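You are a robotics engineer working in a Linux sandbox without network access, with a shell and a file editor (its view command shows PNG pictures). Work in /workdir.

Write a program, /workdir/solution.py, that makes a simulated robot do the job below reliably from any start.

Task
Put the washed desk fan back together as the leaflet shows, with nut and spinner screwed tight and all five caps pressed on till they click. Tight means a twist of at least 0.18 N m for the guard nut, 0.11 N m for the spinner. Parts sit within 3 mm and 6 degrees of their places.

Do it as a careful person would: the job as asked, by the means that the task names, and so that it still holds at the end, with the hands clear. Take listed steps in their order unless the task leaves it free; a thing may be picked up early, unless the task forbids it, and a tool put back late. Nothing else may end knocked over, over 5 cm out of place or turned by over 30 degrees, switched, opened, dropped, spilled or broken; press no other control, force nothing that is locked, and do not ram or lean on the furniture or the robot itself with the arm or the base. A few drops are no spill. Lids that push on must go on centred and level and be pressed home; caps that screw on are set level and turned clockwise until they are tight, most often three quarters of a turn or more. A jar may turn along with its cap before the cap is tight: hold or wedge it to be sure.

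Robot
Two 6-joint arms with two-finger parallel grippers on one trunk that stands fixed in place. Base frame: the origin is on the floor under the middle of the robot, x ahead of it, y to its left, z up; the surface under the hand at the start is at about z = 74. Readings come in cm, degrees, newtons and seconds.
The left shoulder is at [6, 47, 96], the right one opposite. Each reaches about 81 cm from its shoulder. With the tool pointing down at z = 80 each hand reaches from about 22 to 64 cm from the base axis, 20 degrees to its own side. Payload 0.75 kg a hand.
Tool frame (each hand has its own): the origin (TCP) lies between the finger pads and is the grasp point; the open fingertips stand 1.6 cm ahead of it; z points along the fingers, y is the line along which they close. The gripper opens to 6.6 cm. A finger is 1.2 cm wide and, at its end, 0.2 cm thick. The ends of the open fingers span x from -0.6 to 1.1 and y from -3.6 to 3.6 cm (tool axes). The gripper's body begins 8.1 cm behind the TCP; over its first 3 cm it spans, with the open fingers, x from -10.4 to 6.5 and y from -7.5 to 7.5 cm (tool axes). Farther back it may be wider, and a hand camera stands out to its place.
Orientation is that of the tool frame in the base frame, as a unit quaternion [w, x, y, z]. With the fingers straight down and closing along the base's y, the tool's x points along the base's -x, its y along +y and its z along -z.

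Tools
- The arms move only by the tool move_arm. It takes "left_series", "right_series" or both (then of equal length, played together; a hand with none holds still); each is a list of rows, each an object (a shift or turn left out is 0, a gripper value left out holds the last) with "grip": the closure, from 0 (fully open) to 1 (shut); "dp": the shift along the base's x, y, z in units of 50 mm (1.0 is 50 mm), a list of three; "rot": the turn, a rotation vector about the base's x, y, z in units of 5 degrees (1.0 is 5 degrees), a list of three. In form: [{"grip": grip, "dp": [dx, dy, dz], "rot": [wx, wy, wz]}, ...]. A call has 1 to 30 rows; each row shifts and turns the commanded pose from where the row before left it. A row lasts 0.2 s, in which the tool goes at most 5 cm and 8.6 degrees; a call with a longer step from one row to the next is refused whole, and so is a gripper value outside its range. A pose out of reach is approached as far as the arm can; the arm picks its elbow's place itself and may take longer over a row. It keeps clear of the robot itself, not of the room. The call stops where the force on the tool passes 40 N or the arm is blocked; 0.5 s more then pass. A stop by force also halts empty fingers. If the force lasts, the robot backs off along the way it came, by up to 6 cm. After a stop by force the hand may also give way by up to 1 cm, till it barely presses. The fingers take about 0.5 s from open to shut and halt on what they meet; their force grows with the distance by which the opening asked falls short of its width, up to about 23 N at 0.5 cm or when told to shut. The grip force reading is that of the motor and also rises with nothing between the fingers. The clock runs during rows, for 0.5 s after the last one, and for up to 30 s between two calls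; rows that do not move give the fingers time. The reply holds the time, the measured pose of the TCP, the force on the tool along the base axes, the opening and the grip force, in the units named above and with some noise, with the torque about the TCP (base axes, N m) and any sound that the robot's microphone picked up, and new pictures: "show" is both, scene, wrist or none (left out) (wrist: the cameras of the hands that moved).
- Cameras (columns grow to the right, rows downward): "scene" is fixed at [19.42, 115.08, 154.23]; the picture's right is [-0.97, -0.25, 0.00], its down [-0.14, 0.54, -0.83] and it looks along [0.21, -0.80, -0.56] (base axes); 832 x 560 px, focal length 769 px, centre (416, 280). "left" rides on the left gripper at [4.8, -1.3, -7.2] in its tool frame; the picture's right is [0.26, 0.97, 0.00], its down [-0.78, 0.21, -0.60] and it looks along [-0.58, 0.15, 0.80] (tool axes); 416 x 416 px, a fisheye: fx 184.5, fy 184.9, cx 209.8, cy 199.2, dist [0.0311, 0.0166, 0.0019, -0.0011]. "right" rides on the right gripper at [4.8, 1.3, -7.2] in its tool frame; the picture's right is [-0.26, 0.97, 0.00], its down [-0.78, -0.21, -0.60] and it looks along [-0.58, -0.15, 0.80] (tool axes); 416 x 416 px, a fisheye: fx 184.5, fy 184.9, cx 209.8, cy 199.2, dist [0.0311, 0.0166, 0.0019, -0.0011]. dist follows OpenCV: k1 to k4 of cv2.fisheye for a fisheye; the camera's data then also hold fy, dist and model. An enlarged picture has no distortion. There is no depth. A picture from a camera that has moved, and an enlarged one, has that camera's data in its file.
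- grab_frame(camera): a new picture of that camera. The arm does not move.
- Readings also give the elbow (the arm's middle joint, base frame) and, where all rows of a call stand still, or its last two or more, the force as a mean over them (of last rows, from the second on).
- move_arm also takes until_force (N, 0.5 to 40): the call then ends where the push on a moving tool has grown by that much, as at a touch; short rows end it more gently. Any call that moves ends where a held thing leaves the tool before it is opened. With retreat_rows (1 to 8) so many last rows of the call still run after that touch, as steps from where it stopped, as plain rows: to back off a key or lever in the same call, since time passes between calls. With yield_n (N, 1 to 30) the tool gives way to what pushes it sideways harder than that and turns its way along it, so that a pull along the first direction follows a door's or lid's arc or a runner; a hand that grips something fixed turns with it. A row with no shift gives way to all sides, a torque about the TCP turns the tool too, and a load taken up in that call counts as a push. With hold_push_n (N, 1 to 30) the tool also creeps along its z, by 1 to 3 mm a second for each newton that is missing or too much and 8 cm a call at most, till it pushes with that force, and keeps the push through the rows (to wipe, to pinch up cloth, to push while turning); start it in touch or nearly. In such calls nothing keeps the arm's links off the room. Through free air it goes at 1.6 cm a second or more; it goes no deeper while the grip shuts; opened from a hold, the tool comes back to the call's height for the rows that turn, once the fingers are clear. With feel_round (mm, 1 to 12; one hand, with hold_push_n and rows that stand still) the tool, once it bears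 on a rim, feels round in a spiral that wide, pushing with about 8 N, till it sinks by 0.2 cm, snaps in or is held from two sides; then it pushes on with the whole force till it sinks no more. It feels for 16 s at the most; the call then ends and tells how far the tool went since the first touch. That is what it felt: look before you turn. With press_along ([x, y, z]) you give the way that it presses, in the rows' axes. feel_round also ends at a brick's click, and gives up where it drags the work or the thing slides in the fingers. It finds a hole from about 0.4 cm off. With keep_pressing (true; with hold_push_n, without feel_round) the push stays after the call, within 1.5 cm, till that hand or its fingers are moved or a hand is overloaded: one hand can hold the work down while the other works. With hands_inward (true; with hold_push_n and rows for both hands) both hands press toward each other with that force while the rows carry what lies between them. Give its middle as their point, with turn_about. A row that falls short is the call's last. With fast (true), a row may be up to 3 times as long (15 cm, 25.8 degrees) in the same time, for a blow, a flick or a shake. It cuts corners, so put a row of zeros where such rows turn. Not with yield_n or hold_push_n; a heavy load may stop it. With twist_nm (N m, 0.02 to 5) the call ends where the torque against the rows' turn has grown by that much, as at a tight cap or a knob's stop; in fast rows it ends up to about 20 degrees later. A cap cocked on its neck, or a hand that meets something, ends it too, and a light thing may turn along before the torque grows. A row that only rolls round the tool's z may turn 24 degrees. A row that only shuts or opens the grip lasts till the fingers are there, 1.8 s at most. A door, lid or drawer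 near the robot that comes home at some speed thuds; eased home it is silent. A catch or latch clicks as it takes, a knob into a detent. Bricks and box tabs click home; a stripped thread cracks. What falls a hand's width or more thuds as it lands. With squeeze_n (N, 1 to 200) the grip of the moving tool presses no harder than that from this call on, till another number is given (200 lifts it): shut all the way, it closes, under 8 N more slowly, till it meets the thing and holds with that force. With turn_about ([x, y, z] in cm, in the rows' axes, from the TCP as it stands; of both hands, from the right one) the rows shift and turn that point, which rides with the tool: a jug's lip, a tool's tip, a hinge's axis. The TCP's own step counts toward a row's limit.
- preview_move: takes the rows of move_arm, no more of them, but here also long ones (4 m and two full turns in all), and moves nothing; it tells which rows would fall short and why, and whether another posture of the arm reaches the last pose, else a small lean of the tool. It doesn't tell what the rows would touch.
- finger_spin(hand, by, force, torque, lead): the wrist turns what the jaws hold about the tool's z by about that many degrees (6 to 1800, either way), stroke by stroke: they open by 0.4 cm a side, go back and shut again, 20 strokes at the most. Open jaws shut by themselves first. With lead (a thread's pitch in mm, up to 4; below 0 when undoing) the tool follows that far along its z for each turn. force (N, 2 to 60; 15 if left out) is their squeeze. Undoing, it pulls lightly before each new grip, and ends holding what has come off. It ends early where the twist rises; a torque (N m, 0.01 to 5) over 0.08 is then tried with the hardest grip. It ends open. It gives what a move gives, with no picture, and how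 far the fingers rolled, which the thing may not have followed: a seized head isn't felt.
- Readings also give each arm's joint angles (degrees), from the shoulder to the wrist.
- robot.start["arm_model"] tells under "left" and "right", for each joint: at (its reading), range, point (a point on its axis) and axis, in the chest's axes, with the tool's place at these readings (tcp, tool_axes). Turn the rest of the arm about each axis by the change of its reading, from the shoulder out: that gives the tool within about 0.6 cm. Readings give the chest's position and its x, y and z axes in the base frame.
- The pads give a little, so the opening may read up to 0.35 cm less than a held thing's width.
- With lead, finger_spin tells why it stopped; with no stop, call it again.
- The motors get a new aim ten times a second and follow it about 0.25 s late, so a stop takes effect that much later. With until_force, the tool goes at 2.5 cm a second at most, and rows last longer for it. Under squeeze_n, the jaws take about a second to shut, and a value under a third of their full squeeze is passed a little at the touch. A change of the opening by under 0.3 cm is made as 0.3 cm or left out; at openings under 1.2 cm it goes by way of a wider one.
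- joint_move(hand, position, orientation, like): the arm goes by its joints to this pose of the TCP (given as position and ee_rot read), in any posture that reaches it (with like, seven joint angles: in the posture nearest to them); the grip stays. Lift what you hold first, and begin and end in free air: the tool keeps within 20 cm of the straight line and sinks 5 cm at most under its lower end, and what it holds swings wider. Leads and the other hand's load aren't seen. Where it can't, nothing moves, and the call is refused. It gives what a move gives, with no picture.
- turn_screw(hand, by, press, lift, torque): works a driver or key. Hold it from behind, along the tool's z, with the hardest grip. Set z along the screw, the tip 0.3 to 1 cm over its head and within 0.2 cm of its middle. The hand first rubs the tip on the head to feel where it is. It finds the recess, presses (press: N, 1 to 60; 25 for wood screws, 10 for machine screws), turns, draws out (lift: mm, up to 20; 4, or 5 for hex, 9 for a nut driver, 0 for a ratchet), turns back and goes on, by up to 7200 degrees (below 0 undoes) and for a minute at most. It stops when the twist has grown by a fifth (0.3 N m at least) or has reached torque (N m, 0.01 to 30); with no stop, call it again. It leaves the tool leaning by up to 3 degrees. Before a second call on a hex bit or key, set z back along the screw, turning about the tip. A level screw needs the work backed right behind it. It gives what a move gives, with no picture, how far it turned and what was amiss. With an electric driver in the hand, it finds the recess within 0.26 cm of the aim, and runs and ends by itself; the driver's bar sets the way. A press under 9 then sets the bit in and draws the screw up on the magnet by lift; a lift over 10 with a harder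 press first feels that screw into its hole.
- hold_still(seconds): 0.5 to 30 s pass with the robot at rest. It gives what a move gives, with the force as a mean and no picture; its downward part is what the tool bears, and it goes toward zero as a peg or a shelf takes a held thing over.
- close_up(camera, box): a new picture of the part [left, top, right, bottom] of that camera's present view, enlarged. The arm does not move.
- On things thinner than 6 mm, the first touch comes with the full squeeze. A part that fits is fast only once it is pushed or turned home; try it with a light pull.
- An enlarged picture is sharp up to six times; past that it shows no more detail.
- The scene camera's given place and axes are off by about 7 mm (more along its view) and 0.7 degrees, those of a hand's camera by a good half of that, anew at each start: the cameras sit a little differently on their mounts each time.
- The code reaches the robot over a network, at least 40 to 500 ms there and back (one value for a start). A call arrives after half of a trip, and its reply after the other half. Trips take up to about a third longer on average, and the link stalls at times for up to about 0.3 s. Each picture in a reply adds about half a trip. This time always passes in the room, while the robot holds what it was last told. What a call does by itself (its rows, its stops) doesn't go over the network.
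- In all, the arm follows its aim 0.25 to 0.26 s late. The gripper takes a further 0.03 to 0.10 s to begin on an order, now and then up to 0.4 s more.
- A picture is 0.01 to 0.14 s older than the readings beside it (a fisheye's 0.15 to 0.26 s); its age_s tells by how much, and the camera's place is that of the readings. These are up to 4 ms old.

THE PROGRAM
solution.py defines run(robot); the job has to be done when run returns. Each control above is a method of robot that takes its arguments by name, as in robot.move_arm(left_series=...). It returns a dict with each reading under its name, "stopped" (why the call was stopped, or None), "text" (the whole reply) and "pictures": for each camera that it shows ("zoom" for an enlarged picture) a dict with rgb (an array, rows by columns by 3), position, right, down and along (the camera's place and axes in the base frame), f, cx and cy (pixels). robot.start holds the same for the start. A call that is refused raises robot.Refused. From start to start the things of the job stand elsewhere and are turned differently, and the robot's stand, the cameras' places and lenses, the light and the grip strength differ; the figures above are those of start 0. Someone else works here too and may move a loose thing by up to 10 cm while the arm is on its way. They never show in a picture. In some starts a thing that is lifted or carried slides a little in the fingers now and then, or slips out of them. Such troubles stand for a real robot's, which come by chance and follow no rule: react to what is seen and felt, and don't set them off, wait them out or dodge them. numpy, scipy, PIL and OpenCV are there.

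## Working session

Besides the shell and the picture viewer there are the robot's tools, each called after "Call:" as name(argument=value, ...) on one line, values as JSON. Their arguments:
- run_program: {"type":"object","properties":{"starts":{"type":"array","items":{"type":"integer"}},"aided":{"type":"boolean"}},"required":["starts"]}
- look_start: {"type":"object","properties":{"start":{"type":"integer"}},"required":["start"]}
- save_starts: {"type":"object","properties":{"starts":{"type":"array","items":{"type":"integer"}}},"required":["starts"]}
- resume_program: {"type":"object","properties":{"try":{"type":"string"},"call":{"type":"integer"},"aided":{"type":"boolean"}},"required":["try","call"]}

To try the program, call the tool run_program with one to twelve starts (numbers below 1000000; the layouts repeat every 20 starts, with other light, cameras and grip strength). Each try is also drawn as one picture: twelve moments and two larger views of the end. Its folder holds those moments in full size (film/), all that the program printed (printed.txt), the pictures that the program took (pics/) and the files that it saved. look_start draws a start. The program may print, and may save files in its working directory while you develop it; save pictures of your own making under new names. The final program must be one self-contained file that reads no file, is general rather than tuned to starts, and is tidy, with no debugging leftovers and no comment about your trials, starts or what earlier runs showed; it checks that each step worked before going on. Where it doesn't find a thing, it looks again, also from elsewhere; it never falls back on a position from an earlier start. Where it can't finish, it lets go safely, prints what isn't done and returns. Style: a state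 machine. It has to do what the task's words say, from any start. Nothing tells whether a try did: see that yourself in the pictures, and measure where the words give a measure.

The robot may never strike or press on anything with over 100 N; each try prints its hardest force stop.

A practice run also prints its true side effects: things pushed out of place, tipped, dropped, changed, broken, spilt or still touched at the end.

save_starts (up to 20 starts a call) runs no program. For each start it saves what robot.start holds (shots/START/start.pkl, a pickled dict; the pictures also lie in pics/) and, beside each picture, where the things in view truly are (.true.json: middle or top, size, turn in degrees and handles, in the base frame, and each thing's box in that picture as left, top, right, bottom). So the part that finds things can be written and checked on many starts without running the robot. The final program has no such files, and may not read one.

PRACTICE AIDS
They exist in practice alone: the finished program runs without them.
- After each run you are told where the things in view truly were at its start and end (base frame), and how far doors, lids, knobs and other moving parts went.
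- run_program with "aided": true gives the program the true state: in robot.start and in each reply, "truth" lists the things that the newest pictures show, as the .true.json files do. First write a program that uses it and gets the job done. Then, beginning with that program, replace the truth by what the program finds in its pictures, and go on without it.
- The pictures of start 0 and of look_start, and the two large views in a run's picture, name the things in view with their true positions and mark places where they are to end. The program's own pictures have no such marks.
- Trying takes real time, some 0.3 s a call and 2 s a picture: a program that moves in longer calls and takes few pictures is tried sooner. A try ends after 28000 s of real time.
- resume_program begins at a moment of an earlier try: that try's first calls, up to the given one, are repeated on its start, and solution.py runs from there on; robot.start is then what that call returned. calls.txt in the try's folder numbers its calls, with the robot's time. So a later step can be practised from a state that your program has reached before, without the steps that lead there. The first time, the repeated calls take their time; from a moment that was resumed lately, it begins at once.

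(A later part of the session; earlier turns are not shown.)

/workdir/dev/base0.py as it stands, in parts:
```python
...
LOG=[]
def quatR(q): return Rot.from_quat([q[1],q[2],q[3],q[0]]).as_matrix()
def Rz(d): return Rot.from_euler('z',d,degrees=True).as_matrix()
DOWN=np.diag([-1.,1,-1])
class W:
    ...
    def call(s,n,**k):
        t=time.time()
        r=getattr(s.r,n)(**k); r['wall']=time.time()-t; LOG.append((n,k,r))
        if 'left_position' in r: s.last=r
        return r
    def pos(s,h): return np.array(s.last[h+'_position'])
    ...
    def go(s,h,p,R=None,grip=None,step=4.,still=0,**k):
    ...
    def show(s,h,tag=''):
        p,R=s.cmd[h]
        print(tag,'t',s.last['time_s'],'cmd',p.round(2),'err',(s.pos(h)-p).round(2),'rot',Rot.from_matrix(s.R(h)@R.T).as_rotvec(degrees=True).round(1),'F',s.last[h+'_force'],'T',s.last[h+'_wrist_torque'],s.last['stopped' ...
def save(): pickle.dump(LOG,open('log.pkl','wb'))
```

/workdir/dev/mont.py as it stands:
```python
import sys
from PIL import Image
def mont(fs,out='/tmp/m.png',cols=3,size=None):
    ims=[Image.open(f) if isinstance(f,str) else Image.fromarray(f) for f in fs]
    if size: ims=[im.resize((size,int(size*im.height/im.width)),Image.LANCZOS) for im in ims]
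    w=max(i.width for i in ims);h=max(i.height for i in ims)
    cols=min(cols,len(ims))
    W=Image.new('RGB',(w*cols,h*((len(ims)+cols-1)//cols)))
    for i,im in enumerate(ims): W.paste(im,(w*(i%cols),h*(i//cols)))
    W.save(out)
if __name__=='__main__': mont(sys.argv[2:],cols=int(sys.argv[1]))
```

View /tmp/m.png

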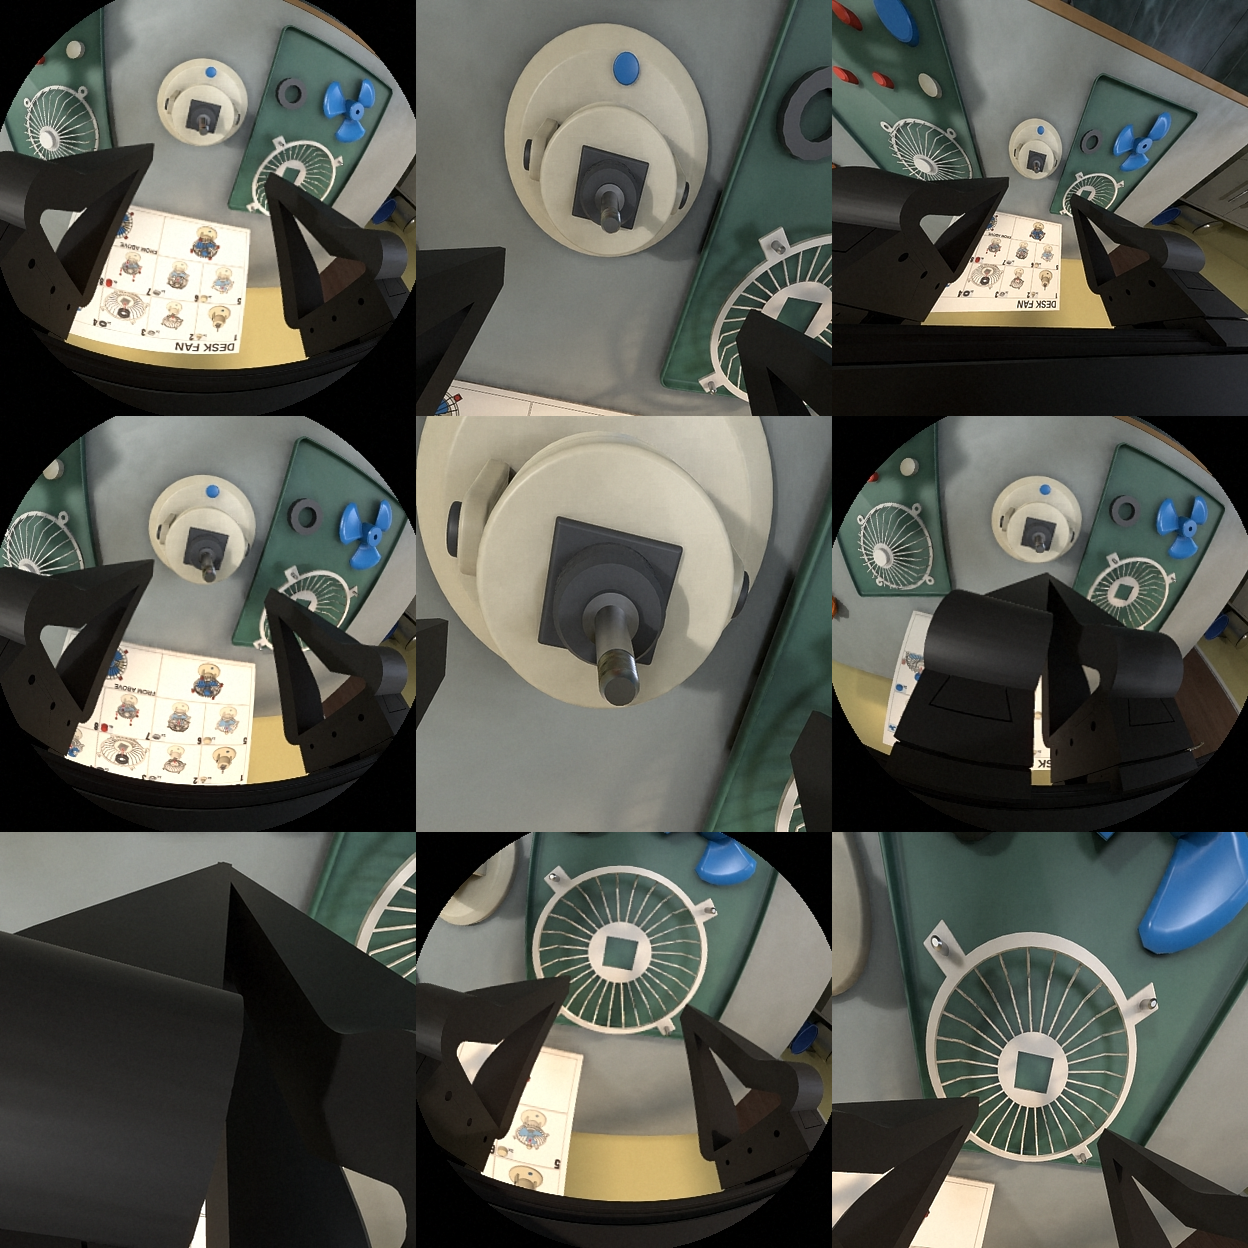

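```bash
cd /workdir && cat > dev/kin.py <<'EOF'
import numpy as np
from scipy.spatial.transform import Rotation as Rot
def rodr(w):
    t=np.sqrt(w@w)
    if t<1e-12: return np.eye(3)
    x,y,z=w/t; K=np.array([[0,-z,y],[z,0,-x],[-y,x,0]])
    return np.eye(3)+np.sin(t)*K+(1-np.cos(t))*K@K
class Kin:
    def __init__(s,start,h):
        m=start['arm_model'][h]; idx=[0,1,3,4,5,6]; s.idx=idx
        c=np.array(start['chest position'])
        s.at=np.radians(np.array(m['at'])[idx]); s.pt=np.array(m['point'])[idx]+c
        s.ax=np.array(m['axis'])[idx]; s.ax/=np.linalg.norm(s.ax,axis=1)[:,None]
        s.tcp=np.array(m['tcp'])+c; s.R=Rot.from_matrix(np.array(m['tool_axes']).T).as_matrix()
        s.rng=np.radians(np.array(m['range'])[idx])
    def fk(s,q,jac=False):
        R=np.eye(3);t=np.zeros(3);A=[];P=[]
        for i in range(6):
            A.append(R@s.ax[i]);P.append(R@s.pt[i]+t)
            Ri=rodr(s.ax[i]*(q[i]-s.at[i]))
            t=t+R@(s.pt[i]-Ri@s.pt[i]);R=R@Ri
        p=R@s.tcp+t;Rt=R@s.R
        if not jac: return p,Rt
        A=np.array(A);P=np.array(P)
        return p,Rt,np.vstack([np.cross(A,p-P).T,A.T])
    def ik(s,p,R,q):
        q=q.copy()
        for i in range(40):
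            pp,RR,J=s.fk(q,True)
            e=np.r_[p-pp,Rot.from_matrix(R@RR.T).as_rotvec()*20];J[3:]*=20
            d=np.linalg.solve(J.T@J+1e-2*np.eye(6),J.T@e)
            d*=min(1,0.3/max(1e-9,abs(d).max()))
            q=np.clip(q+d,s.rng[:,0],s.rng[:,1])
            if abs(d).max()<1e-7:break
        return q
EOF
cat > /tmp/b.py <<'EOF'
import sys; sys.path.insert(0,'dev')
from kin import *; from base0 import quatR
import pickle
np.set_printoptions(suppress=True,linewidth=200,precision=2)
L=pickle.load(open('runs/003_start0/log.pkl','rb'))
st=L[0][2];h='left';K=Kin(st,h)
p=np.array(st[h+'_position']);R=quatR(st[h+'_ee_rot']);q=K.at
print(K.fk(q),R)
for n,k,r in L[1:]:
    if n!='move_arm' or h+'_series' not in k: continue
    for row in k[h+'_series']: p=p+5*np.array(row['dp'])
    q=K.ik(p,R,q)
    qm=K.ik(np.array(r[h+'_position']),quatR(r[h+'_ee_rot']),q)
    qr=np.radians(np.array(r[h+'_joint angles'])[K.idx])
    J=K.fk(qm,True)[2];J[:3]/=100
    tau=J.T@np.r_[r[h+'_force'],r[h+'_wrist_torque']]
    print(np.degrees(q),np.degrees(qm-q),abs(np.degrees(qr-qm)).max().round(2),tau)
EOF
python3 /tmp/b.py
```

```text
(array([ 30.76,  17.44, 106.94]), array([[-1.  ,  0.  , -0.01],
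       [ 0.  ,  1.  ,  0.01],
       [ 0.01,  0.01, -1.  ]])) [[-1.    0.   -0.01]
 [ 0.    1.    0.01]
 [ 0.01  0.01 -1.  ]]
[50.02  5.71 81.14 -0.06 94.01 49.74] [ 0.01 -0.01  0.06  0.   -0.04  0.01] 0.07 [-0.42 -0.04 -1.09 -0.25 -0.65 -0.02]
[50.02  5.71 81.14 -0.06 94.01 49.74] [ 0.   -0.03  0.1   0.   -0.07  0.  ] 0.07 [ 0.19 -0.45 -1.6   0.1  -0.75  0.03]
[50.02  5.71 81.14 -0.06 94.01 49.74] [ 0.   -0.03  0.1   0.   -0.07  0.  ] 0.07 [-0.08 -0.27 -1.32 -0.03 -0.67  0.02]
[39.49 44.03 37.26 -0.22 99.53 39.18] [-0.52 -1.03  2.45  0.25 -1.48 -0.25] 0.14 [0.24 2.18 4.39 0.08 3.62 0.  ]
[39.49 44.03 37.26 -0.22 99.53 39.18] [-0.54 -0.94  2.19  0.26 -1.47 -0.27] 0.25 [-0.1   2.73  4.99 -0.08  3.95  0.03]
[39.49 44.03 37.26 -0.22 99.53 39.18] [-0.53 -0.91  2.14  0.26 -1.45 -0.26] 0.21 [-0.02  1.88  4.38 -0.06  3.79  0.  ]
[ 39.36  44.7   36.03  -0.22 100.1   39.05] [-0.38 -0.61  1.62  0.25 -1.06 -0.11] 0.15 [-0.01  2.22  4.71 -0.01  4.06  0.02]
[ 39.23  45.4   34.73  -0.22 100.7   38.91] [-0.26 -0.8   1.96  0.25 -1.22 -0.1 ] 0.11 [0.27 2.21 4.62 0.08 4.01 0.02]
[ 39.1   46.13  33.35  -0.23 101.34  38.78] [-0.1  -1.19  2.67  0.18 -1.62 -0.06] 0.04 [-0.29  2.4   4.57 -0.13  3.88  0.04]
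[ 38.96  46.92  31.88  -0.23 102.03  38.64] [-0.01 -1.18  2.63  0.26 -1.51  0.04] 0.19 [0.22 2.45 4.62 0.08 4.04 0.  ]
[ 38.83  47.76  30.29  -0.23 102.78  38.51] [ 0.1  -1.26  2.75  0.18 -1.63  0.14] 0.05 [-0.15  2.32  4.51 -0.07  4.1   0.02]
[ 38.71  48.67  28.55  -0.23 103.6   38.38] [ 0.11 -1.13  2.54  0.26 -1.46  0.17] 0.05 [-0.08  2.7   4.71 -0.01  4.24  0.05]
[ 38.83  47.76  30.29  -0.23 102.78  38.51] [-0.02 -0.16  0.68  0.26 -0.57  0.03] 0.13 [0.17 1.04 2.52 0.04 2.56 0.  ]
[ 38.96  46.92  31.88  -0.23 102.03  38.64] [-0.14  0.89  0.8   0.2  -0.52 -0.1 ] 0.33 [-0.3  -1.98 -4.48 -0.13 -4.31 -0.03]
[ 39.1   46.13  33.35  -0.23 101.34  38.78] [-0.33  1.14  1.02  0.32 -0.66 -0.27] 0.13 [-0.01 -1.86 -5.57 -0.02 -5.64 -0.03]
[ 39.23  45.4   34.73  -0.22 100.7   38.91] [-0.27  0.9   1.54  0.33 -0.94 -0.1 ] 0.11 [-0.45 -1.95 -5.68 -0.2  -5.54  0.01]
[ 39.36  44.7   36.03  -0.22 100.1   39.05] [-0.22  1.25  0.97  0.25 -0.64 -0.07] 0.06 [ 0.07 -1.92 -5.71  0.02 -5.51 -0.01]
[39.49 44.03 37.26 -0.22 99.53 39.18] [-0.1   1.15  0.97  0.18 -0.63  0.05] 0.17 [ 0.19 -1.54 -5.49  0.02 -5.41 -0.  ]
[39.33 43.5  38.24 -0.22 99.09 39.02] [ 0.07  1.09  1.    0.18 -0.61  0.1 ] 0.09 [-0.2  -2.07 -5.72 -0.1  -5.25 -0.  ]
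[39.17 42.99 39.17 -0.22 98.66 38.86] [ 0.18  1.28  0.65  0.27 -0.52  0.11] 0.13 [ 0.16 -1.72 -5.67  0.04 -5.36  0.02]
[39.   42.5  40.07 -0.22 98.25 38.7 ] [ 0.13  1.1   0.95  0.26 -0.64  0.17] 0.12 [ 0.31 -1.42 -5.63  0.12 -5.42  0.01]
[38.84 42.02 40.95 -0.23 97.86 38.53] [ 0.07  1.33  0.35  0.26 -0.26  0.1 ] 0.31 [ 0.22 -0.08 -3.37  0.09 -3.79  0.04]
[38.67 41.56 41.79 -0.23 97.47 38.37] [ 0.08  1.33  0.31  0.33 -0.14  0.12] 0.2 [ 0.42 -1.47 -5.53  0.18 -5.17  0.01]
[38.51 41.11 42.61 -0.23 97.11 38.21] [ 0.02  1.47  0.18  0.32 -0.14  0.17] 0.31 [ 0.01 -1.23 -5.47 -0.01 -5.19  0.03]
[38.67 41.56 41.79 -0.23 97.47 38.37] [-0.12  0.91  1.15  0.25 -0.65  0.03] 0.16 [ 0.02  2.21  0.74 -0.02 -0.57 -0.03]
[38.84 42.02 40.95 -0.23 97.86 38.53] [-0.27  0.24  1.31  0.25 -0.86 -0.13] 0.15 [-0.13  2.19  2.64 -0.01  1.44  0.04]
[39.   42.5  40.07 -0.22 98.25 38.7 ] [-0.27 -0.24  1.47  0.29 -0.87 -0.12] 0.14 [-0.54  2.74  3.93 -0.24  2.59  0.01]
[39.17 42.99 39.17 -0.22 98.66 38.86] [-0.2  -0.73  1.84  0.25 -1.16 -0.17] 0.11 [-0.21  1.78  4.22 -0.11  3.57 -0.02]
[39.33 43.5  38.24 -0.22 99.09 39.02] [-0.16 -0.87  1.91  0.25 -1.09 -0.12] 0.1 [-0.61  2.27  4.82 -0.25  4.    0.03]
[39.49 44.03 37.26 -0.22 99.53 39.18] [-0.18 -0.82  1.76  0.18 -1.09 -0.04] 0.05 [-0.39  2.47  4.86 -0.13  3.98 -0.02]
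[ 39.49  44.16  36.63  -0.22 100.03  39.18] [-0.14 -0.77  1.55  0.25 -0.84 -0.1 ] 0.12 [0.18 2.64 4.95 0.02 4.04 0.03]
[ 39.49  44.31  35.97  -0.22 100.55  39.18] [-0.13 -0.64  1.56  0.25 -0.98 -0.09] 0.07 [-0.35  0.11  0.76 -0.14  0.74 -0.03]
[ 39.49  44.47  35.29  -0.22 101.07  39.18] [-0.1  -0.65  1.38  0.18 -0.87 -0.07] 0.04 [-0.39  2.12  4.57 -0.13  4.03  0.03]
[ 39.49  44.64  34.59  -0.22 101.6   39.17] [-0.13 -0.46  1.14  0.25 -0.74 -0.08] 0.14 [ 0.1   2.79  4.82 -0.    3.95  0.02]
[ 39.49  44.82  33.86  -0.22 102.15  39.17] [-0.13 -0.54  1.37  0.25 -0.89 -0.08] 0.08 [0.04 2.6  4.68 0.02 3.94 0.04]
[ 39.49  45.02  33.09  -0.22 102.71  39.17] [-0.11 -0.5   1.02  0.18 -0.66 -0.07] 0.04 [0.16 2.28 4.57 0.04 4.1  0.  ]
[ 39.49  44.82  33.86  -0.22 102.15  39.17] [-0.17 -0.11  0.38  0.33 -0.24 -0.11] 0.17 [ 0.13 -1.72 -2.17 -0.   -1.44  0.  ]
[ 39.49  44.64  34.59  -0.22 101.6   39.17] [-0.15  0.08  0.5   0.31 -0.38 -0.09] 0.11 [-0.29 -2.07 -2.63 -0.13 -1.74 -0.04]
[ 39.49  44.47  35.29  -0.22 101.07  39.18] [-0.13  0.34  0.55  0.28 -0.38 -0.08] 0.16 [-0.1  -2.12 -3.25 -0.01 -2.46 -0.  ]
[ 39.49  44.31  35.97  -0.22 100.55  39.18] [-0.13  0.38  1.24  0.24 -0.78 -0.09] 0.04 [-0.19 -2.3  -4.45 -0.07 -3.72  0.02]
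[ 39.49  44.16  36.63  -0.22 100.03  39.18] [-0.1   0.56  0.77  0.17 -0.58 -0.07] 0.05 [-0.42 -2.11 -3.88 -0.17 -3.15  0.01]
[39.49 44.03 37.26 -0.22 99.53 39.18] [-0.16  0.65  1.65  0.28 -1.05 -0.11] 0.12 [ 0.74 -2.37 -5.63  0.27 -4.98 -0.  ]
[39.49 42.91 46.99 -0.22 90.93 39.21] [-0.14  1.49  0.21  0.35 -0.36 -0.14] 0.14 [ 0.13 -1.26 -5.36  0.06 -4.79  0.03]
[39.49 44.03 37.26 -0.22 99.53 39.18] [-0.12  0.02  0.33  0.25 -0.41 -0.2 ] 0.29 [ 0.25 -0.12  0.97  0.06  1.24  0.  ]
[15.92 40.1  44.44 -0.53 96.14 15.59] [-0.53 -1.17  2.8   0.64 -1.46  0.11] 0.1 [-0.27  2.19  4.55 -0.06  3.34 -0.01]
[15.92 41.8  60.56 -0.54 78.31 15.75] [-0.39 -0.76  0.94  0.64 -0.48 -0.29] 0.17 [-0.13 -1.71 -1.05  0.02  0.04  0.04]
```

```bash
cd /workdir && cat dev/base0.py dev/kin.py > solution.py; cat >> solution.py <<'EOF'
def run(robot):
    w=W(robot)
    T={t['name']:np.array(t['centre']) for t in robot.start['truth']}
    def tr(name):
        r=w.call('grab_frame',camera='left')
        print([t for t in r['truth'] if t['name']==name])
    try:
        h='left'
        w.go('right',[30,-30,100])
        K=Kin(robot.start,h)
        for P in ([40,15,98],):
            w.go(h,P,DOWN)
            q0=K.ik(np.array(P,float),DOWN,K.at)
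            for j in range(6):
                for a in list(np.arange(0,2.1,.33))+list(np.arange(2,-2.1,-.33))+list(np.arange(-2,0.1,.33)):
                    q=q0.copy();q[j]+=np.radians(a)
                    w.go(h,*K.fk(q))
        m=T['fan motor']
        w.go(h,[m[0],m[1],98],DOWN)
        w.go(h,[m[0],m[1],89]); w.show(h,'motor')
        tgt=np.array([m[0],m[1],86.5])
        w.go(h,w.cmd[h][0]+tgt-w.pos(h)); w.show(h,'motor')
        tr('fan motor')
        w.call('close_up',camera='scene',box=[350,180,470,300])
        w.go(h,w.cmd[h][0],grip=1,still=4); w.show(h,'grip'); print(w.last['left_opening'],w.last['left_finger_force'])
        tr('fan motor')
        for i in range(8):
            w.go(h,w.cmd[h][0]+[0,0,.7],still=3); w.show(h,'lift')
            tr('fan motor')
        w.call('close_up',camera='scene',box=[350,180,470,360])
        w.go(h,w.cmd[h][0]+[-7,0,0],step=1,still=3); w.show(h,'carry')
        tr('fan motor')
        for i in range(8):
            w.go(h,w.cmd[h][0]+[0,0,-.7],still=3); w.show(h,'lower')
        tr('fan motor')
        w.go(h,w.cmd[h][0],grip=0,still=4)
        w.go(h,w.cmd[h][0]+[0,0,12])
    finally: save()
EOF
```

```text
(no output)
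```

Call:
run_program(starts=[0], aided=true)

```text
start 0: the program ran to its end; ended at 173 s after 201 calls; force stops 2, the hardest at 48 N; side effects: none; picture: runs/004_start0/film.png
truly, at the start (base frame, cm): fan motor middle [48.1, 12.4, 82.0], turned -92.0 degrees; rear guard middle [57.5, 32.5, 76.9], turned -90.0 degrees; fan rotor middle [40.5, 38.3, 75.8], turned -90.0 degrees; front guard middle [55.7, -14.2, 76.7], turned -82.0 degrees; guard nut middle [42.5, 26.0, 75.1], turned -90.0 degrees; spinner middle [41.0, -9.6, 75.2], turned -82.0 degrees; centre cap middle [34.7, -11.5, 75.1], turned -82.0 degrees; locking cap middle [42.0, -17.5, 75.1], turned -82.0 degrees; locking cap middle [42.8, -23.5, 75.1], turned -82.0 degrees; locking cap middle [36.1, -18.3, 75.1], turned -82.0 degrees; locking cap middle [36.9, -24.3, 75.1], turned -82.0 degrees; guard tray middle [48.5, -17.2, 74.7], turned -82.0 degrees; rotor tray middle [50.0, 35.0, 74.7], turned -90.0 degrees
truly, at the end (base frame, cm): fan motor middle [47.2, 13.9, 82.0], turned -98.0 degrees; rear guard middle [57.5, 32.5, 76.9], turned -90.0 degrees; fan rotor middle [40.5, 38.3, 75.8], turned -90.0 degrees; front guard middle [55.7, -14.2, 76.7], turned -82.0 degrees; guard nut middle [42.5, 26.0, 75.1], turned -90.0 degrees; spinner middle [41.0, -9.6, 75.2], turned -82.0 degrees; centre cap middle [34.7, -11.5, 75.1], turned -82.0 degrees; locking cap middle [42.0, -17.5, 75.1], turned -82.0 degrees; locking cap middle [42.8, -23.5, 75.1], turned -82.0 degrees; locking cap middle [36.1, -18.3, 75.1], turned -82.0 degrees; locking cap middle [36.9, -24.3, 75.1], turned -82.0 degrees; rotor tray middle [50.0, 35.0, 74.7], turned -90.0 degrees; guard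 tray middle [48.5, -17.2, 74.7], turned -82.0 degrees; desk fan leaflet middle [81.8, 7.7, 87.3], turned -96.0 degrees; polish tin middle [40.0, -65.0, 75.6], turned -90.0 degrees
48.46 12.2  90.46] err [-0.66  0.38 -2.13] rot [1.3 1.9 0.2] F [-7.0, 5.5, -12.0] T [-0.32, -0.19, 0.05] None
[{'name': 'fan motor', 'centre': [47.8, 12.7, 84.0], 'size': [14.4, 14.4, 16.0], 'yaw': -92.0, 'tilt': 2, 'foot_top_z': [75.7, 92.4]}]
lift t 154.8 cmd [48.46 12.2  91.16] err [-0.6   0.36 -2.25] rot [1.3 1.9 0.2] F [-6.4, 4.1, -11.9] T [-0.33, -0.21, 0.06] None
[{'name': 'fan motor', 'centre': [47.8, 12.7, 84.6], 'size': [14.4, 14.4, 16.0], 'yaw': -92.0, 'tilt': 2, 'foot_top_z': [76.2, 93.0]}]
lift t 156.4 cmd [48.46 12.2  91.86] err [-0.6   0.35 -2.42] rot [1.4 2.1 0.2] F [-3.6, 2.8, -12.8] T [-0.32, -0.19, 0.04] None
[{'name': 'fan motor', 'centre': [47.8, 12.7, 85.1], 'size': [14.4, 14.4, 16.0], 'yaw': -92.0, 'tilt': 2, 'foot_top_z': [76.7, 93.5]}]
carry t 158.0 cmd [41.46 12.2  91.86] err [ 5.11  0.74 -4.64] rot [3.1 3.9 0.5] F [-17.1, 13.6, -8.0] T [-0.32, -0.21, 0.04] stopped in row 3 (left hand): the force on the tool passed its limit at 40 N (the readings are from after the stop); the commanded pose is now the measured one
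[{'name': 'fan motor', 'centre': [46.5, 13.2, 82.9], 'size': [14.4, 14.4, 16.0], 'yaw': -92.0, 'tilt': 4, 'foot_top_z': [74.3, 91.5]}]
lower t 159.6 cmd [41.46 12.2  91.16] err [ 5.2   0.72 -4.35] rot [3.1 3.9 0.6] F [-6.2, 5.6, -4.4] T [0.06, -0.02, -0.03] None
lower t 161.0 cmd [41.46 12.2  90.46] err [ 5.36  0.76 -3.75] rot [2.8 3.7 0.1] F [-3.1, 1.7, 3.9] T [-0.03, 0.25, -0.09] None
lower t 162.4 cmd [41.46 12.2  89.76] err [ 5.54  1.07 -3.25] rot [2.8 3.7 0.5] F [4.1, -2.0, 13.5] T [0.06, 0.41, -0.07] None
lower t 164.1 cmd [41.46 12.2  89.06] err [ 5.52  1.27 -2.69] rot [2.6 3.4 0.7] F [1.1, 1.8, 18.1] T [0.1, 0.47, -0.05] None
lower t 165.5 cmd [41.46 12.2  88.36] err [ 5.73  1.49 -2.17] rot [2.6 3.1 1. ] F [-4.3, 6.4, 21.4] T [0.21, 0.51, -0.02] None
lower t 166.9 cmd [41.46 12.2  87.66] err [ 5.91  1.54 -1.54] rot [2.5 3.  1. ] F [-15.1, 15.2, 28.3] T [0.22, 0.49, -0.05] None
lower t 167.9 cmd [41.46 12.2  86.96] err [ 5.94  1.51 -0.79] rot [2.4 2.9 0.7] F [2.9, -2.3, 2.4] T [-0.43, -0.16, -0.09] stopped in row 2 (left hand): the force on the tool passed its limit at 48 N (the readings are from after the stop); the commanded pose is now the measured one
lower t 169.3 cmd [41.46 12.2  86.26] err [ 5.99  1.55 -0.13] rot [2.2 2.7 0.1] F [6.8, -4.0, 11.8] T [-0.32, 0.42, -0.16] None
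[{'name': 'fan motor', 'centre': [47.2, 13.9, 82.0], 'size': [14.4, 14.4, 16.0], 'yaw': -98.0, 'tilt': 0, 'foot_top_z': [74.0, 90.1]}]
```

```bash
cd /workdir && head -22 runs/004_start0/printed.txt | cut -c1-250; cat > /tmp/b.py <<'EOF'
import sys; sys.path.insert(0,'dev')
from kin import *; from base0 import quatR
import pickle
np.set_printoptions(suppress=True,linewidth=200,precision=2)
L=pickle.load(open('runs/004_start0/log.pkl','rb'))
st=L[0][2];h='left';K=Kin(st,h)
p=np.array(st[h+'_position']);R=quatR(st[h+'_ee_rot']);q=K.at
Q=[];E=[];TT=[]
for n,k,r in L[1:]:
    if n!='move_arm' or h+'_series' not in k: continue
    for row in k[h+'_series']:
        p=p+5*np.array(row['dp']); R=rodr(np.radians(5*np.array(row.get('rot',[0,0,0.]))))@R
    q=K.ik(p,R,q)
    qm=K.ik(np.array(r[h+'_position']),quatR(r[h+'_ee_rot']),q)
    qr=np.radians(np.array(r[h+'_joint angles'])[K.idx])
    J=K.fk(qm,True)[2];J[:3]/=100
    tau=J.T@np.r_[r[h+'_force'],r[h+'_wrist_torque']]
    Q.append(np.degrees(q));E.append(np.degrees(qm-q));TT.append(tau)
Q=np.array(Q);E=np.array(E);TT=np.array(TT)
n=27
for j in range(6):
    s=slice(1+j*n,1+(j+1)*n)
    print('joint',j,Q[0,j])
    if j==0: print('cmd',Q[s,j]-Q[0,j])
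    print('err',E[s,j]); print('tau',TT[s,j].round(1))
EOF
python3 /tmp/b.py; python3 dev/mont.py 2 $(ls runs/004_start0/pics/*zoom.png) $(ls runs/004_start0/pics/*left.png | sed -n 2,3p)
```

```text
motor t 140.4 cmd [48.1 12.4 89. ] err [-0.36  0.2   0.24] rot [-0.3  0.   0.2] F [1.9, -2.4, 3.3] T [0.25, 0.13, -0.02] None
motor t 141.2 cmd [48.46 12.2  86.26] err [-0.41  0.12  0.12] rot [-0.5 -0.1  0.2] F [1.5, 0.1, 4.2] T [0.28, 0.16, -0.01] None
[{'name': 'fan motor', 'centre': [48.1, 12.4, 82.0], 'size': [14.4, 14.4, 16.0], 'yaw': -92.0, 'tilt': 0, 'foot_top_z': [74.0, 90.0]}]
grip t 143.6 cmd [48.46 12.2  86.26] err [-0.37  0.22  0.04] rot [-0.3 -0.1  0.3] F [-1.7, 1.6, 5.9] T [-0.12, 0.06, -0.02] None
2.84 23.4
[{'name': 'fan motor', 'centre': [48.1, 12.4, 82.0], 'size': [14.4, 14.4, 16.0], 'yaw': -92.0, 'tilt': 0, 'foot_top_z': [74.0, 90.0]}]
lift t 145.2 cmd [48.46 12.2  86.96] err [-0.41  0.2  -0.64] rot [-0.1  0.2  0.5] F [-10.9, 9.3, -3.8] T [-0.6, -0.36, 0.02] None
[{'name': 'fan motor', 'centre': [48.1, 12.4, 82.0], 'size': [14.4, 14.4, 16.0], 'yaw': -92.0, 'tilt': 0, 'foot_top_z': [74.0, 90.0]}]
lift t 146.8 cmd [48.46 12.2  87.66] err [-0.66  0.37 -1.2 ] rot [0.6 1.1 0.3] F [-16.4, 12.5, -8.0] T [-0.34, -0.18, 0.05] None
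[{'name': 'fan motor', 'centre': [47.8, 12.6, 82.2], 'size': [14.4, 14.4, 16.0], 'yaw': -92.0, 'tilt': 1, 'foot_top_z': [74.0, 90.3]}]
lift t 148.4 cmd [48.46 12.2  88.36] err [-0.73  0.43 -1.66] rot [0.9 1.4 0.3] F [-12.2, 10.6, -9.5] T [-0.33, -0.16, 0.04] None
[{'name': 'fan motor', 'centre': [47.7, 12.7, 82.4], 'size': [14.4, 14.4, 16.0], 'yaw': -92.0, 'tilt': 2, 'foot_top_z': [74.1, 90.7]}]
lift t 150.0 cmd [48.46 12.2  89.06] err [-0.73  0.44 -1.91] rot [1.  1.6 0.3] F [-8.7, 7.9, -10.8] T [-0.32, -0.22, 0.07] None
[{'name': 'fan motor', 'centre': [47.7, 12.7, 82.8], 'size': [14.4, 14.4, 16.0], 'yaw': -92.0, 'tilt': 2, 'foot_top_z': [74.5, 91.1]}]
lift t 151.6 cmd [48.46 12.2  89.76] err [-0.67  0.42 -2.04] rot [1.1 1.8 0.3] F [-8.8, 6.5, -12.4] T [-0.34, -0.2, 0.05] None
[{'name': 'fan motor', 'centre': [47.7, 12.7, 83.4], 'size': [14.4, 14.4, 16.0], 'yaw': -92.0, 'tilt': 2, 'foot_top_z': [75.1, 91.8]}]
lift t 153.2 cmd [48.46 12.2  90.46] err [-0.66  0.38 -2.13] rot [1.3 1.9 0.2] F [-7.0, 5.5, -12.0] T [-0.32, -0.19, 0.05] None
[{'name': 'fan motor', 'centre': [47.8, 12.7, 84.0], 'size': [14.4, 14.4, 16.0], 'yaw': -92.0, 'tilt': 2, 'foot_top_z': [75.7, 92.4]}]
lift t 154.8 cmd [48.46 12.2  91.16] err [-0.6   0.36 -2.25] rot [1.3 1.9 0.2] F [-6.4, 4.1, -11.9] T [-0.33, -0.21, 0.06] None
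[{'name': 'fan motor', 'centre': [47.8, 12.7, 84.6], 'size': [14.4, 14.4, 16.0], 'yaw': -92.0, 'tilt': 2, 'foot_top_z': [76.2, 93.0]}]
lift t 156.4 cmd [48.46 12.2  91.86] err [-0.6   0.35 -2.42] rot [1.4 2.1 0.2] F [-3.6, 2.8, -12.8] T [-0.32, -0.19, 0.04] None
[{'name': 'fan motor', 'centre': [47.8, 12.7, 85.1], 'size': [14.4, 14.4, 16.0], 'yaw': -92.0, 'tilt': 2, 'foot_top_z': [76.7, 93.5]}]
joint 0 43.24865960636994
cmd [ 0.    0.33  0.66  0.99  1.32  1.65  1.98  2.    1.67  1.34  1.01  0.68  0.35  0.02 -0.31 -0.64 -0.97 -1.3  -1.63 -1.96 -2.   -1.67 -1.34 -1.01 -0.68 -0.35 -0.02]
err [-0.04 -0.33 -0.18 -0.28 -0.33 -0.25 -0.26 -0.28  0.05  0.3   0.02  0.01  0.05 -0.07  0.06  0.25  0.21  0.35  0.21  0.06  0.1  -0.23 -0.29 -0.35 -0.21  0.02 -0.07]
tau [ 0.   0.1  0.2 -0.3 -0.1  0.3  0.1 -0.1 -0.3  0.4 -0.2 -0.   0.1 -0.   0.6  0.3  0.4  0.2  0.2  0.  -0.1 -0.1  0.1  0.  -0.2 -0.7 -0.1]
joint 1 22.343440810874743
err [-0.22 -0.6  -0.6  -0.66 -0.55 -0.45 -0.56 -0.58 -0.25  0.09  0.45  0.75  1.03  1.12  1.22  1.17  0.95  1.23  0.99  1.01  1.03  0.7   0.41  0.08 -0.25 -0.59 -0.41]
tau [ 0.9 -1.4 -0.1 -0.1 -0.4  0.9 -0.  -0.3 -0.   0.9 -0.1  0.3  1.5  1.3  1.   2.2  0.4  2.3  0.1  0.4  0.4  0.3 -0.9 -0.7  0.1 -1.5 -0.3]
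joint 2 74.38098949729283
err [0.65 0.48 0.71 0.57 0.48 0.51 0.48 0.57 0.91 0.86 0.92 0.59 0.81 0.81 0.87 1.08 0.82 0.92 0.84 1.   1.08 0.63 0.32 0.55 0.51 0.47 0.27]
tau [ 0.3 -1.9 -1.1 -1.7  1.  -1.6 -2.1 -2.1  1.7  3.2  0.9  4.1  0.1  3.9  3.8 -0.3  3.3 -0.7  3.2  2.2  1.6  0.5 -0.8 -2.1 -2.3 -0.8 -1.7]
joint 3 0.027399470107904243
err [ 0.33  0.   -0.01  0.07 -0.26  0.06 -0.27 -0.29  0.04  0.37  0.37  0.62  0.38  0.55  0.47  0.31  0.4   0.24  0.57  0.41  0.45  0.12 -0.21 -0.05  0.11  0.01  0.02]
tau [ 0.1 -0.1  0.1 -0.1 -0.2 -0.   0.1 -0.3 -0.  -0.   0.1  0.2  0.3  0.1 -0.   0.3  0.3  0.1  0.1  0.   0.2  0.1 -0.2 -0.1 -0.1 -0.1  0. ]
joint 4 83.3103895864938
err [-0.52 -0.35 -0.59 -0.77 -0.84 -0.73 -0.82 -0.62 -0.09 -0.03  0.2   0.07 -0.05  0.28  0.18 -0.11 -0.39 -0.16  0.18 -0.01  0.05 -0.28 -0.47 -0.72 -0.93 -0.51 -0.66]
tau [-0.9  0.2 -0.8 -1.1 -1.1 -0.5 -1.4  0.1  1.8 -1.1  1.7  1.3 -0.   1.3  0.7 -0.7 -0.9  1.   0.5  0.5  0.3 -0.8 -0.  -1.5 -1.7  0.6 -1.4]
joint 5 43.19836500712191
err [ 0.25 -0.08 -0.3  -0.28 -0.31 -0.41 -0.4  -0.42 -0.08 -0.07  0.15  0.32  0.46  0.4   0.11  0.33  0.19 -0.05  0.24  0.15  0.15 -0.18 -0.17 -0.27 -0.37 -0.36 -0.47]
tau [ 0.   0.  -0.  -0.  -0.1 -0.1 -0.  -0.  -0.   0.  -0.   0.   0.  -0.   0.   0.   0.   0.  -0.  -0.  -0.   0.  -0.  -0.  -0.  -0.  -0. ]
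```

View /tmp/m.png

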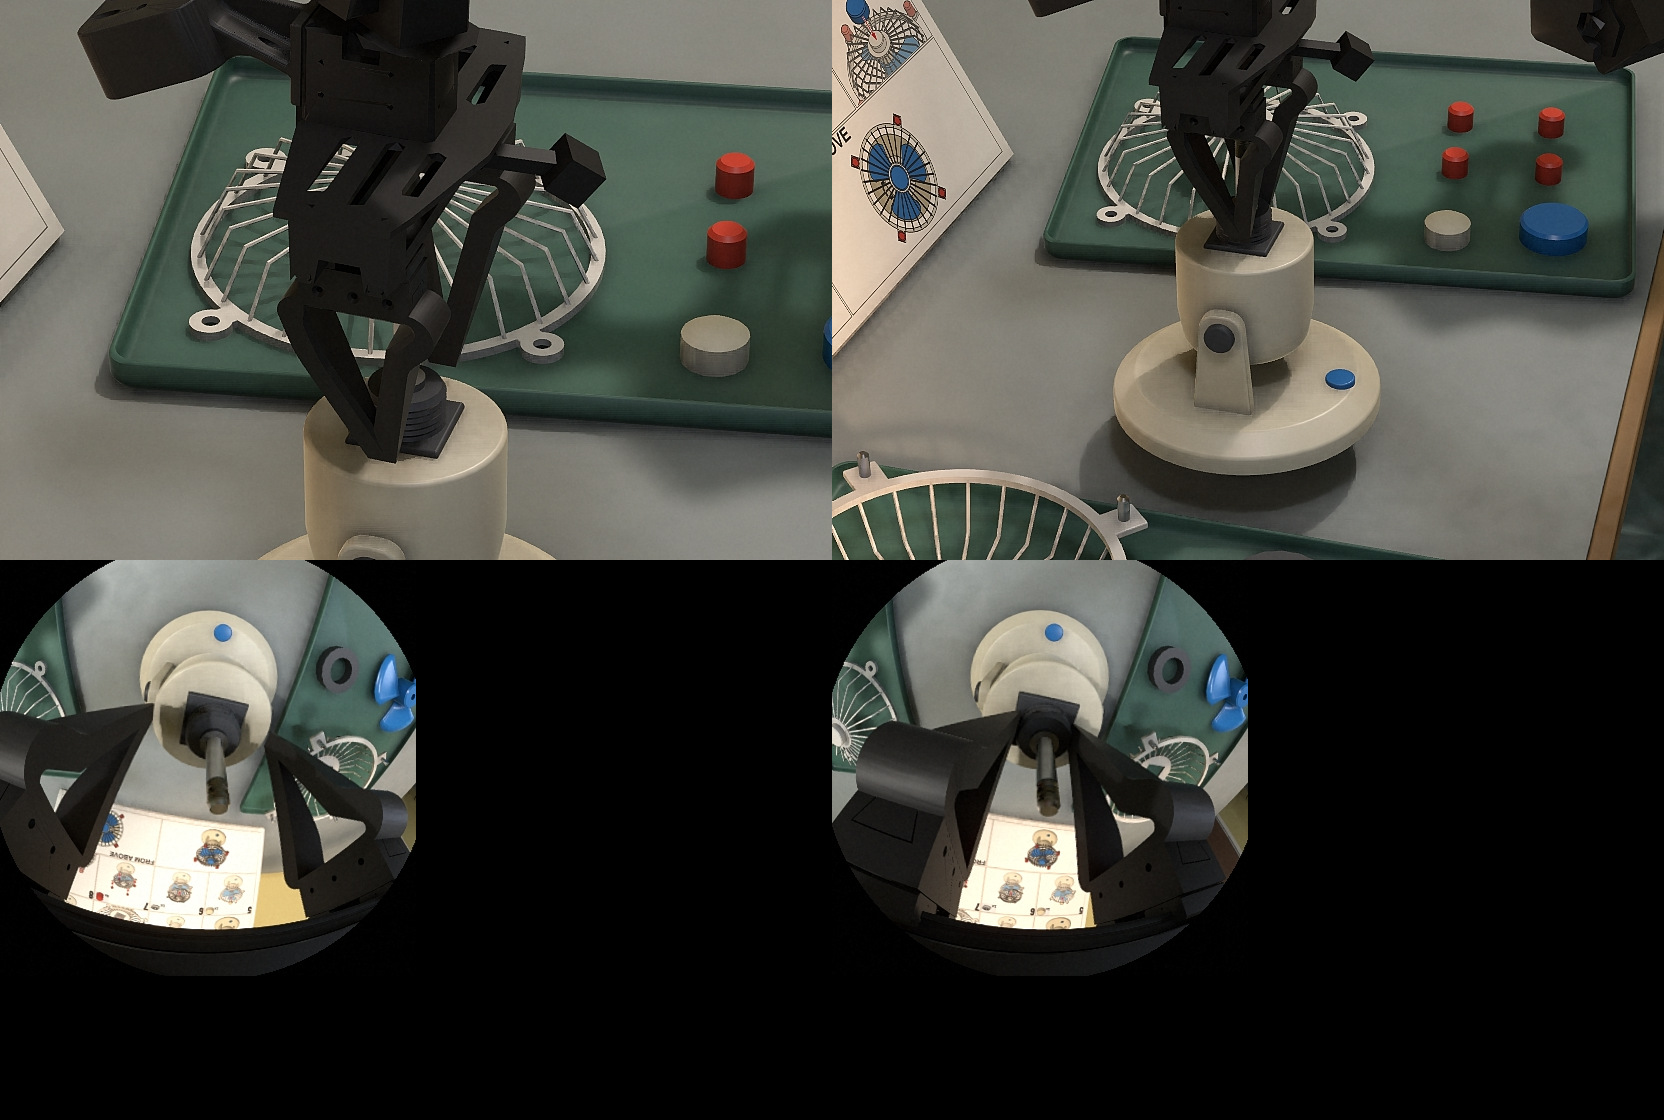

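```bash
cd /workdir
cat dev/base0.py dev/kin.py > solution.py; cat >> solution.py <<'EOF'
def lean(az,p): return Rz(az)@Rot.from_euler('y',-p,degrees=True).as_matrix()@DOWN
SH={'left':np.array([6,47,96.]),'right':np.array([6,-47,96.])}
def proj(pic,P):
    c=np.array([pic['right'],pic['down'],pic['along']])@(P-pic['position'])
    r=np.hypot(c[0],c[1]);t=np.arctan2(r,c[2]);k=pic['dist']
    d=t*(1+k[0]*t**2+k[1]*t**4+k[2]*t**6+k[3]*t**8)
    return np.array([pic['cx']+pic['f']*d*c[0]/r,pic['cy']+pic['fy']*d*c[1]/r]),np.linalg.norm(c)
def run(robot):
    w=W(robot)
    T={t['name']:np.array(t['centre']) for t in robot.start['truth']}
    rng=np.random.default_rng(0)
    try:
        for h,o,names in (('left','right',[('fan motor',95,4.5),('rear guard',86,10),('guard nut',83,4),('fan rotor',83,5)]),('right','left',[('front guard',86,10),('spinner',82,3),('centre cap',81,3.5),('locking cap',81,2.5)])):
            K=Kin(robot.start,h)
            w.go(o,[w.cmd[o][0][0],w.cmd[o][0][1],100])
            w.go(o,[30,35 if o=='left' else -35,100],DOWN)
            for n,z,rad in names:
                c=T[n].copy()
                if n=='fan motor': c[2]=85
                for i,(da,p) in enumerate(((0,0),(30,15),(-30,15),(0,30),(-20,35))):
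                    P=np.array([c[0],c[1],z+rng.uniform(0,2)])
                    d=P-SH[h]; az=np.degrees(np.arctan2(d[1],d[0]))
                    R=lean(az+da,p)
                    while np.linalg.norm(P-20*R[:,2]-SH[h])>55: P[:2]-=d[:2]/np.linalg.norm(d[:2])
                    if i==0: 
                        w.go(h,[P[0],P[1],max(w.cmd[h][0][2],P[2])],R)
                    r=w.go(h,P,R,still=1,show='wrist')
                    if r['stopped']:
                        print(r['stopped']); w.cmd[h]=[w.pos(h),w.R(h)]
                    u,dist=proj(r['pictures'][h],c); s=185*np.arctan(rad/dist)+5
                    w.call('close_up',camera=h,box=[max(0,u[0]-s),max(0,u[1]-s),min(415,u[0]+s),min(415,u[1]+s)]); LOG[-1][1]['name']=n
    finally: save()
EOF
```

```text
(no output)
```

Call:
run_program(starts=[0,8,12], aided=true)

```text
start 0: the program ran to its end; ended at 102 s after 92 calls; force stops 0; side effects: none; picture: runs/005_start0/film.png
truly, at the start (base frame, cm): fan motor middle [48.1, 12.4, 82.0], turned -92.0 degrees; rear guard middle [57.5, 32.5, 76.9], turned -90.0 degrees; fan rotor middle [40.5, 38.3, 75.8], turned -90.0 degrees; front guard middle [55.7, -14.2, 76.7], turned -82.0 degrees; guard nut middle [42.5, 26.0, 75.1], turned -90.0 degrees; spinner middle [41.0, -9.6, 75.2], turned -82.0 degrees; centre cap middle [34.7, -11.5, 75.1], turned -82.0 degrees; locking cap middle [42.0, -17.5, 75.1], turned -82.0 degrees; locking cap middle [42.8, -23.5, 75.1], turned -82.0 degrees; locking cap middle [36.1, -18.3, 75.1], turned -82.0 degrees; locking cap middle [36.9, -24.3, 75.1], turned -82.0 degrees; guard tray middle [48.5, -17.2, 74.7], turned -82.0 degrees; rotor tray middle [50.0, 35.0, 74.7], turned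 -90.0 degrees
truly, at the end (base frame, cm): fan motor middle [48.1, 12.4, 82.0], turned -92.0 degrees; rear guard middle [57.5, 32.5, 76.9], turned -90.0 degrees; fan rotor middle [40.5, 38.3, 75.8], turned -90.0 degrees; front guard middle [54.1, -19.0, 76.7], turned -83.0 degrees; guard nut middle [42.5, 26.0, 75.1], turned -90.0 degrees; spinner middle [41.0, -9.6, 75.2], turned -82.0 degrees; centre cap middle [34.7, -11.5, 75.1], turned -82.0 degrees; locking cap middle [42.0, -17.5, 75.1], turned -82.0 degrees; locking cap middle [42.8, -23.5, 75.1], turned -82.0 degrees; locking cap middle [36.1, -18.3, 75.1], turned -82.0 degrees; locking cap middle [36.9, -24.3, 75.1], turned -82.0 degrees; guard tray middle [48.5, -17.2, 74.7], turned -82.0 degrees; rotor tray middle [50.0, 35.0, 74.7], turned -90.0 degrees; orange cloth middle [71.3, -47.0, 76.6], its own corners [[78.7, -50.7, 74.3], [70.4, -42.3, 74.3], [61.6, -41.5, 74.3], [71.2, -59.4, 74.3]], 28% lying open; steel wool box middle [49.0, -64.0, 76.0], turned -93.0 degrees

start 8: the program ran to its end; ended at 122 s after 92 calls; force stops 0; side effects: none; picture: runs/005_start8/film.png
truly, at the start (base frame, cm): fan motor middle [43.2, 2.3, 82.0], turned -91.0 degrees; rear guard middle [51.3, 24.5, 76.9], turned -92.0 degrees; fan rotor middle [34.5, 30.9, 75.8], turned -92.0 degrees; front guard middle [51.3, -22.7, 76.7], turned -88.0 degrees; guard nut middle [36.1, 18.5, 75.1], turned -92.0 degrees; spinner middle [37.1, -16.7, 75.2], turned -88.0 degrees; centre cap middle [30.6, -18.0, 75.1], turned -88.0 degrees; locking cap middle [37.4, -24.7, 75.1], turned -88.0 degrees; locking cap middle [37.6, -30.7, 75.1], turned -88.0 degrees; locking cap middle [31.4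, -25.0, 75.1], turned -88.0 degrees; locking cap middle [31.6, -31.0, 75.1], turned -88.0 degrees; rotor tray middle [43.9, 27.2, 74.7], turned -92.0 degrees; guard tray middle [43.9, -25.0, 74.7], turned -88.0 degrees
truly, at the end (base frame, cm): fan motor middle [43.2, 2.3, 82.0], turned -91.0 degrees; rear guard middle [51.3, 24.5, 76.9], turned -92.0 degrees; fan rotor middle [34.5, 30.9, 75.8], turned -92.0 degrees; front guard middle [51.3, -22.7, 76.7], turned -88.0 degrees; guard nut middle [36.1, 18.5, 75.1], turned -92.0 degrees; spinner middle [37.1, -16.7, 75.2], turned -88.0 degrees; centre cap middle [30.6, -18.0, 75.1], turned -88.0 degrees; locking cap middle [37.4, -24.7, 75.1], turned -88.0 degrees; locking cap middle [37.6, -30.7, 75.1], turned -88.0 degrees; locking cap middle [31.4, -25.0, 75.1], turned -88.0 degrees; locking cap middle [31.6, -31.0, 75.1], turned -88.0 degrees; guard tray middle [43.9, -25.0, 74.7], turned -88.0 degrees; rotor tray middle [43.9, 27.2, 74.7], turned -92.0 degrees; orange cloth middle [66.3, -57.0, 76.6], its own corners [[73.7, -60.7, 74.3], [65.4, -52.3, 74.3], [56.6, -51.5, 74.3], [66.2, -69.4, 74.3]], 28% lying open

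start 12: the program ran to its end; ended at 103 s after 92 calls; force stops 0; side effects: none; picture: runs/005_start12/film.png
truly, at the start (base frame, cm): fan motor middle [43.4, 0.0, 82.0], turned -83.0 degrees; rear guard middle [49.5, 25.5, 76.9], turned -88.0 degrees; fan rotor middle [32.3, 30.9, 75.8], turned -88.0 degrees; front guard middle [51.6, -24.5, 76.7], turned -94.0 degrees; guard nut middle [34.7, 18.6, 75.1], turned -88.0 degrees; spinner middle [38.1, -17.0, 75.2], turned -94.0 degrees; centre cap middle [31.6, -17.5, 75.1], turned -94.0 degrees; locking cap middle [37.5, -24.9, 75.1], turned -94.0 degrees; locking cap middle [37.1, -30.9, 75.1], turned -94.0 degrees; locking cap middle [31.5, -24.5, 75.1], turned -94.0 degrees; locking cap middle [31.1, -30.5, 75.1], turned -94.0 degrees; guard tray middle [44.0, -25.9, 74.7], turned -94.0 degrees; rotor tray middle [41.9, 27.8, 74.7], turned -88.0 degrees
truly, at the end (base frame, cm): fan motor middle [43.4, 0.0, 82.0], turned -83.0 degrees; rear guard middle [49.5, 25.5, 76.9], turned -88.0 degrees; fan rotor middle [32.3, 30.9, 75.8], turned -88.0 degrees; front guard middle [51.6, -24.5, 76.7], turned -94.0 degrees; guard nut middle [34.7, 18.6, 75.1], turned -88.0 degrees; spinner middle [38.1, -17.0, 75.2], turned -94.0 degrees; centre cap middle [31.6, -17.5, 75.1], turned -94.0 degrees; locking cap middle [37.5, -24.9, 75.1], turned -94.0 degrees; locking cap middle [37.1, -30.9, 75.1], turned -94.0 degrees; locking cap middle [31.5, -24.5, 75.1], turned -94.0 degrees; locking cap middle [31.1, -30.5, 75.1], turned -94.0 degrees; guard tray middle [44.0, -25.9, 74.7], turned -94.0 degrees; rotor tray middle [41.9, 27.8, 74.7], turned -88.0 degrees; orange cloth middle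 [66.3, -57.0, 76.6], its own corners [[73.7, -60.7, 74.3], [65.4, -52.3, 74.3], [56.6, -51.5, 74.3], [66.2, -69.4, 74.3]], 28% lying open; polish tin middle [35.0, -75.0, 75.6], turned -90.0 degrees
```

```bash
cd /workdir; python3 - <<'EOF'
import sys; sys.path.insert(0,'dev')
import pickle
from mont import mont
L=pickle.load(open('runs/005_start8/log.pkl','rb'))
Z=[r['pictures']['zoom']['rgb'] for n,k,r in L if n=='close_up']
mont([Z[i] for i in (1,4,6,9,11,13,16,18,21,23,26,28,31,33,36,38)],cols=4)
EOF
```

```text
(no output)
```

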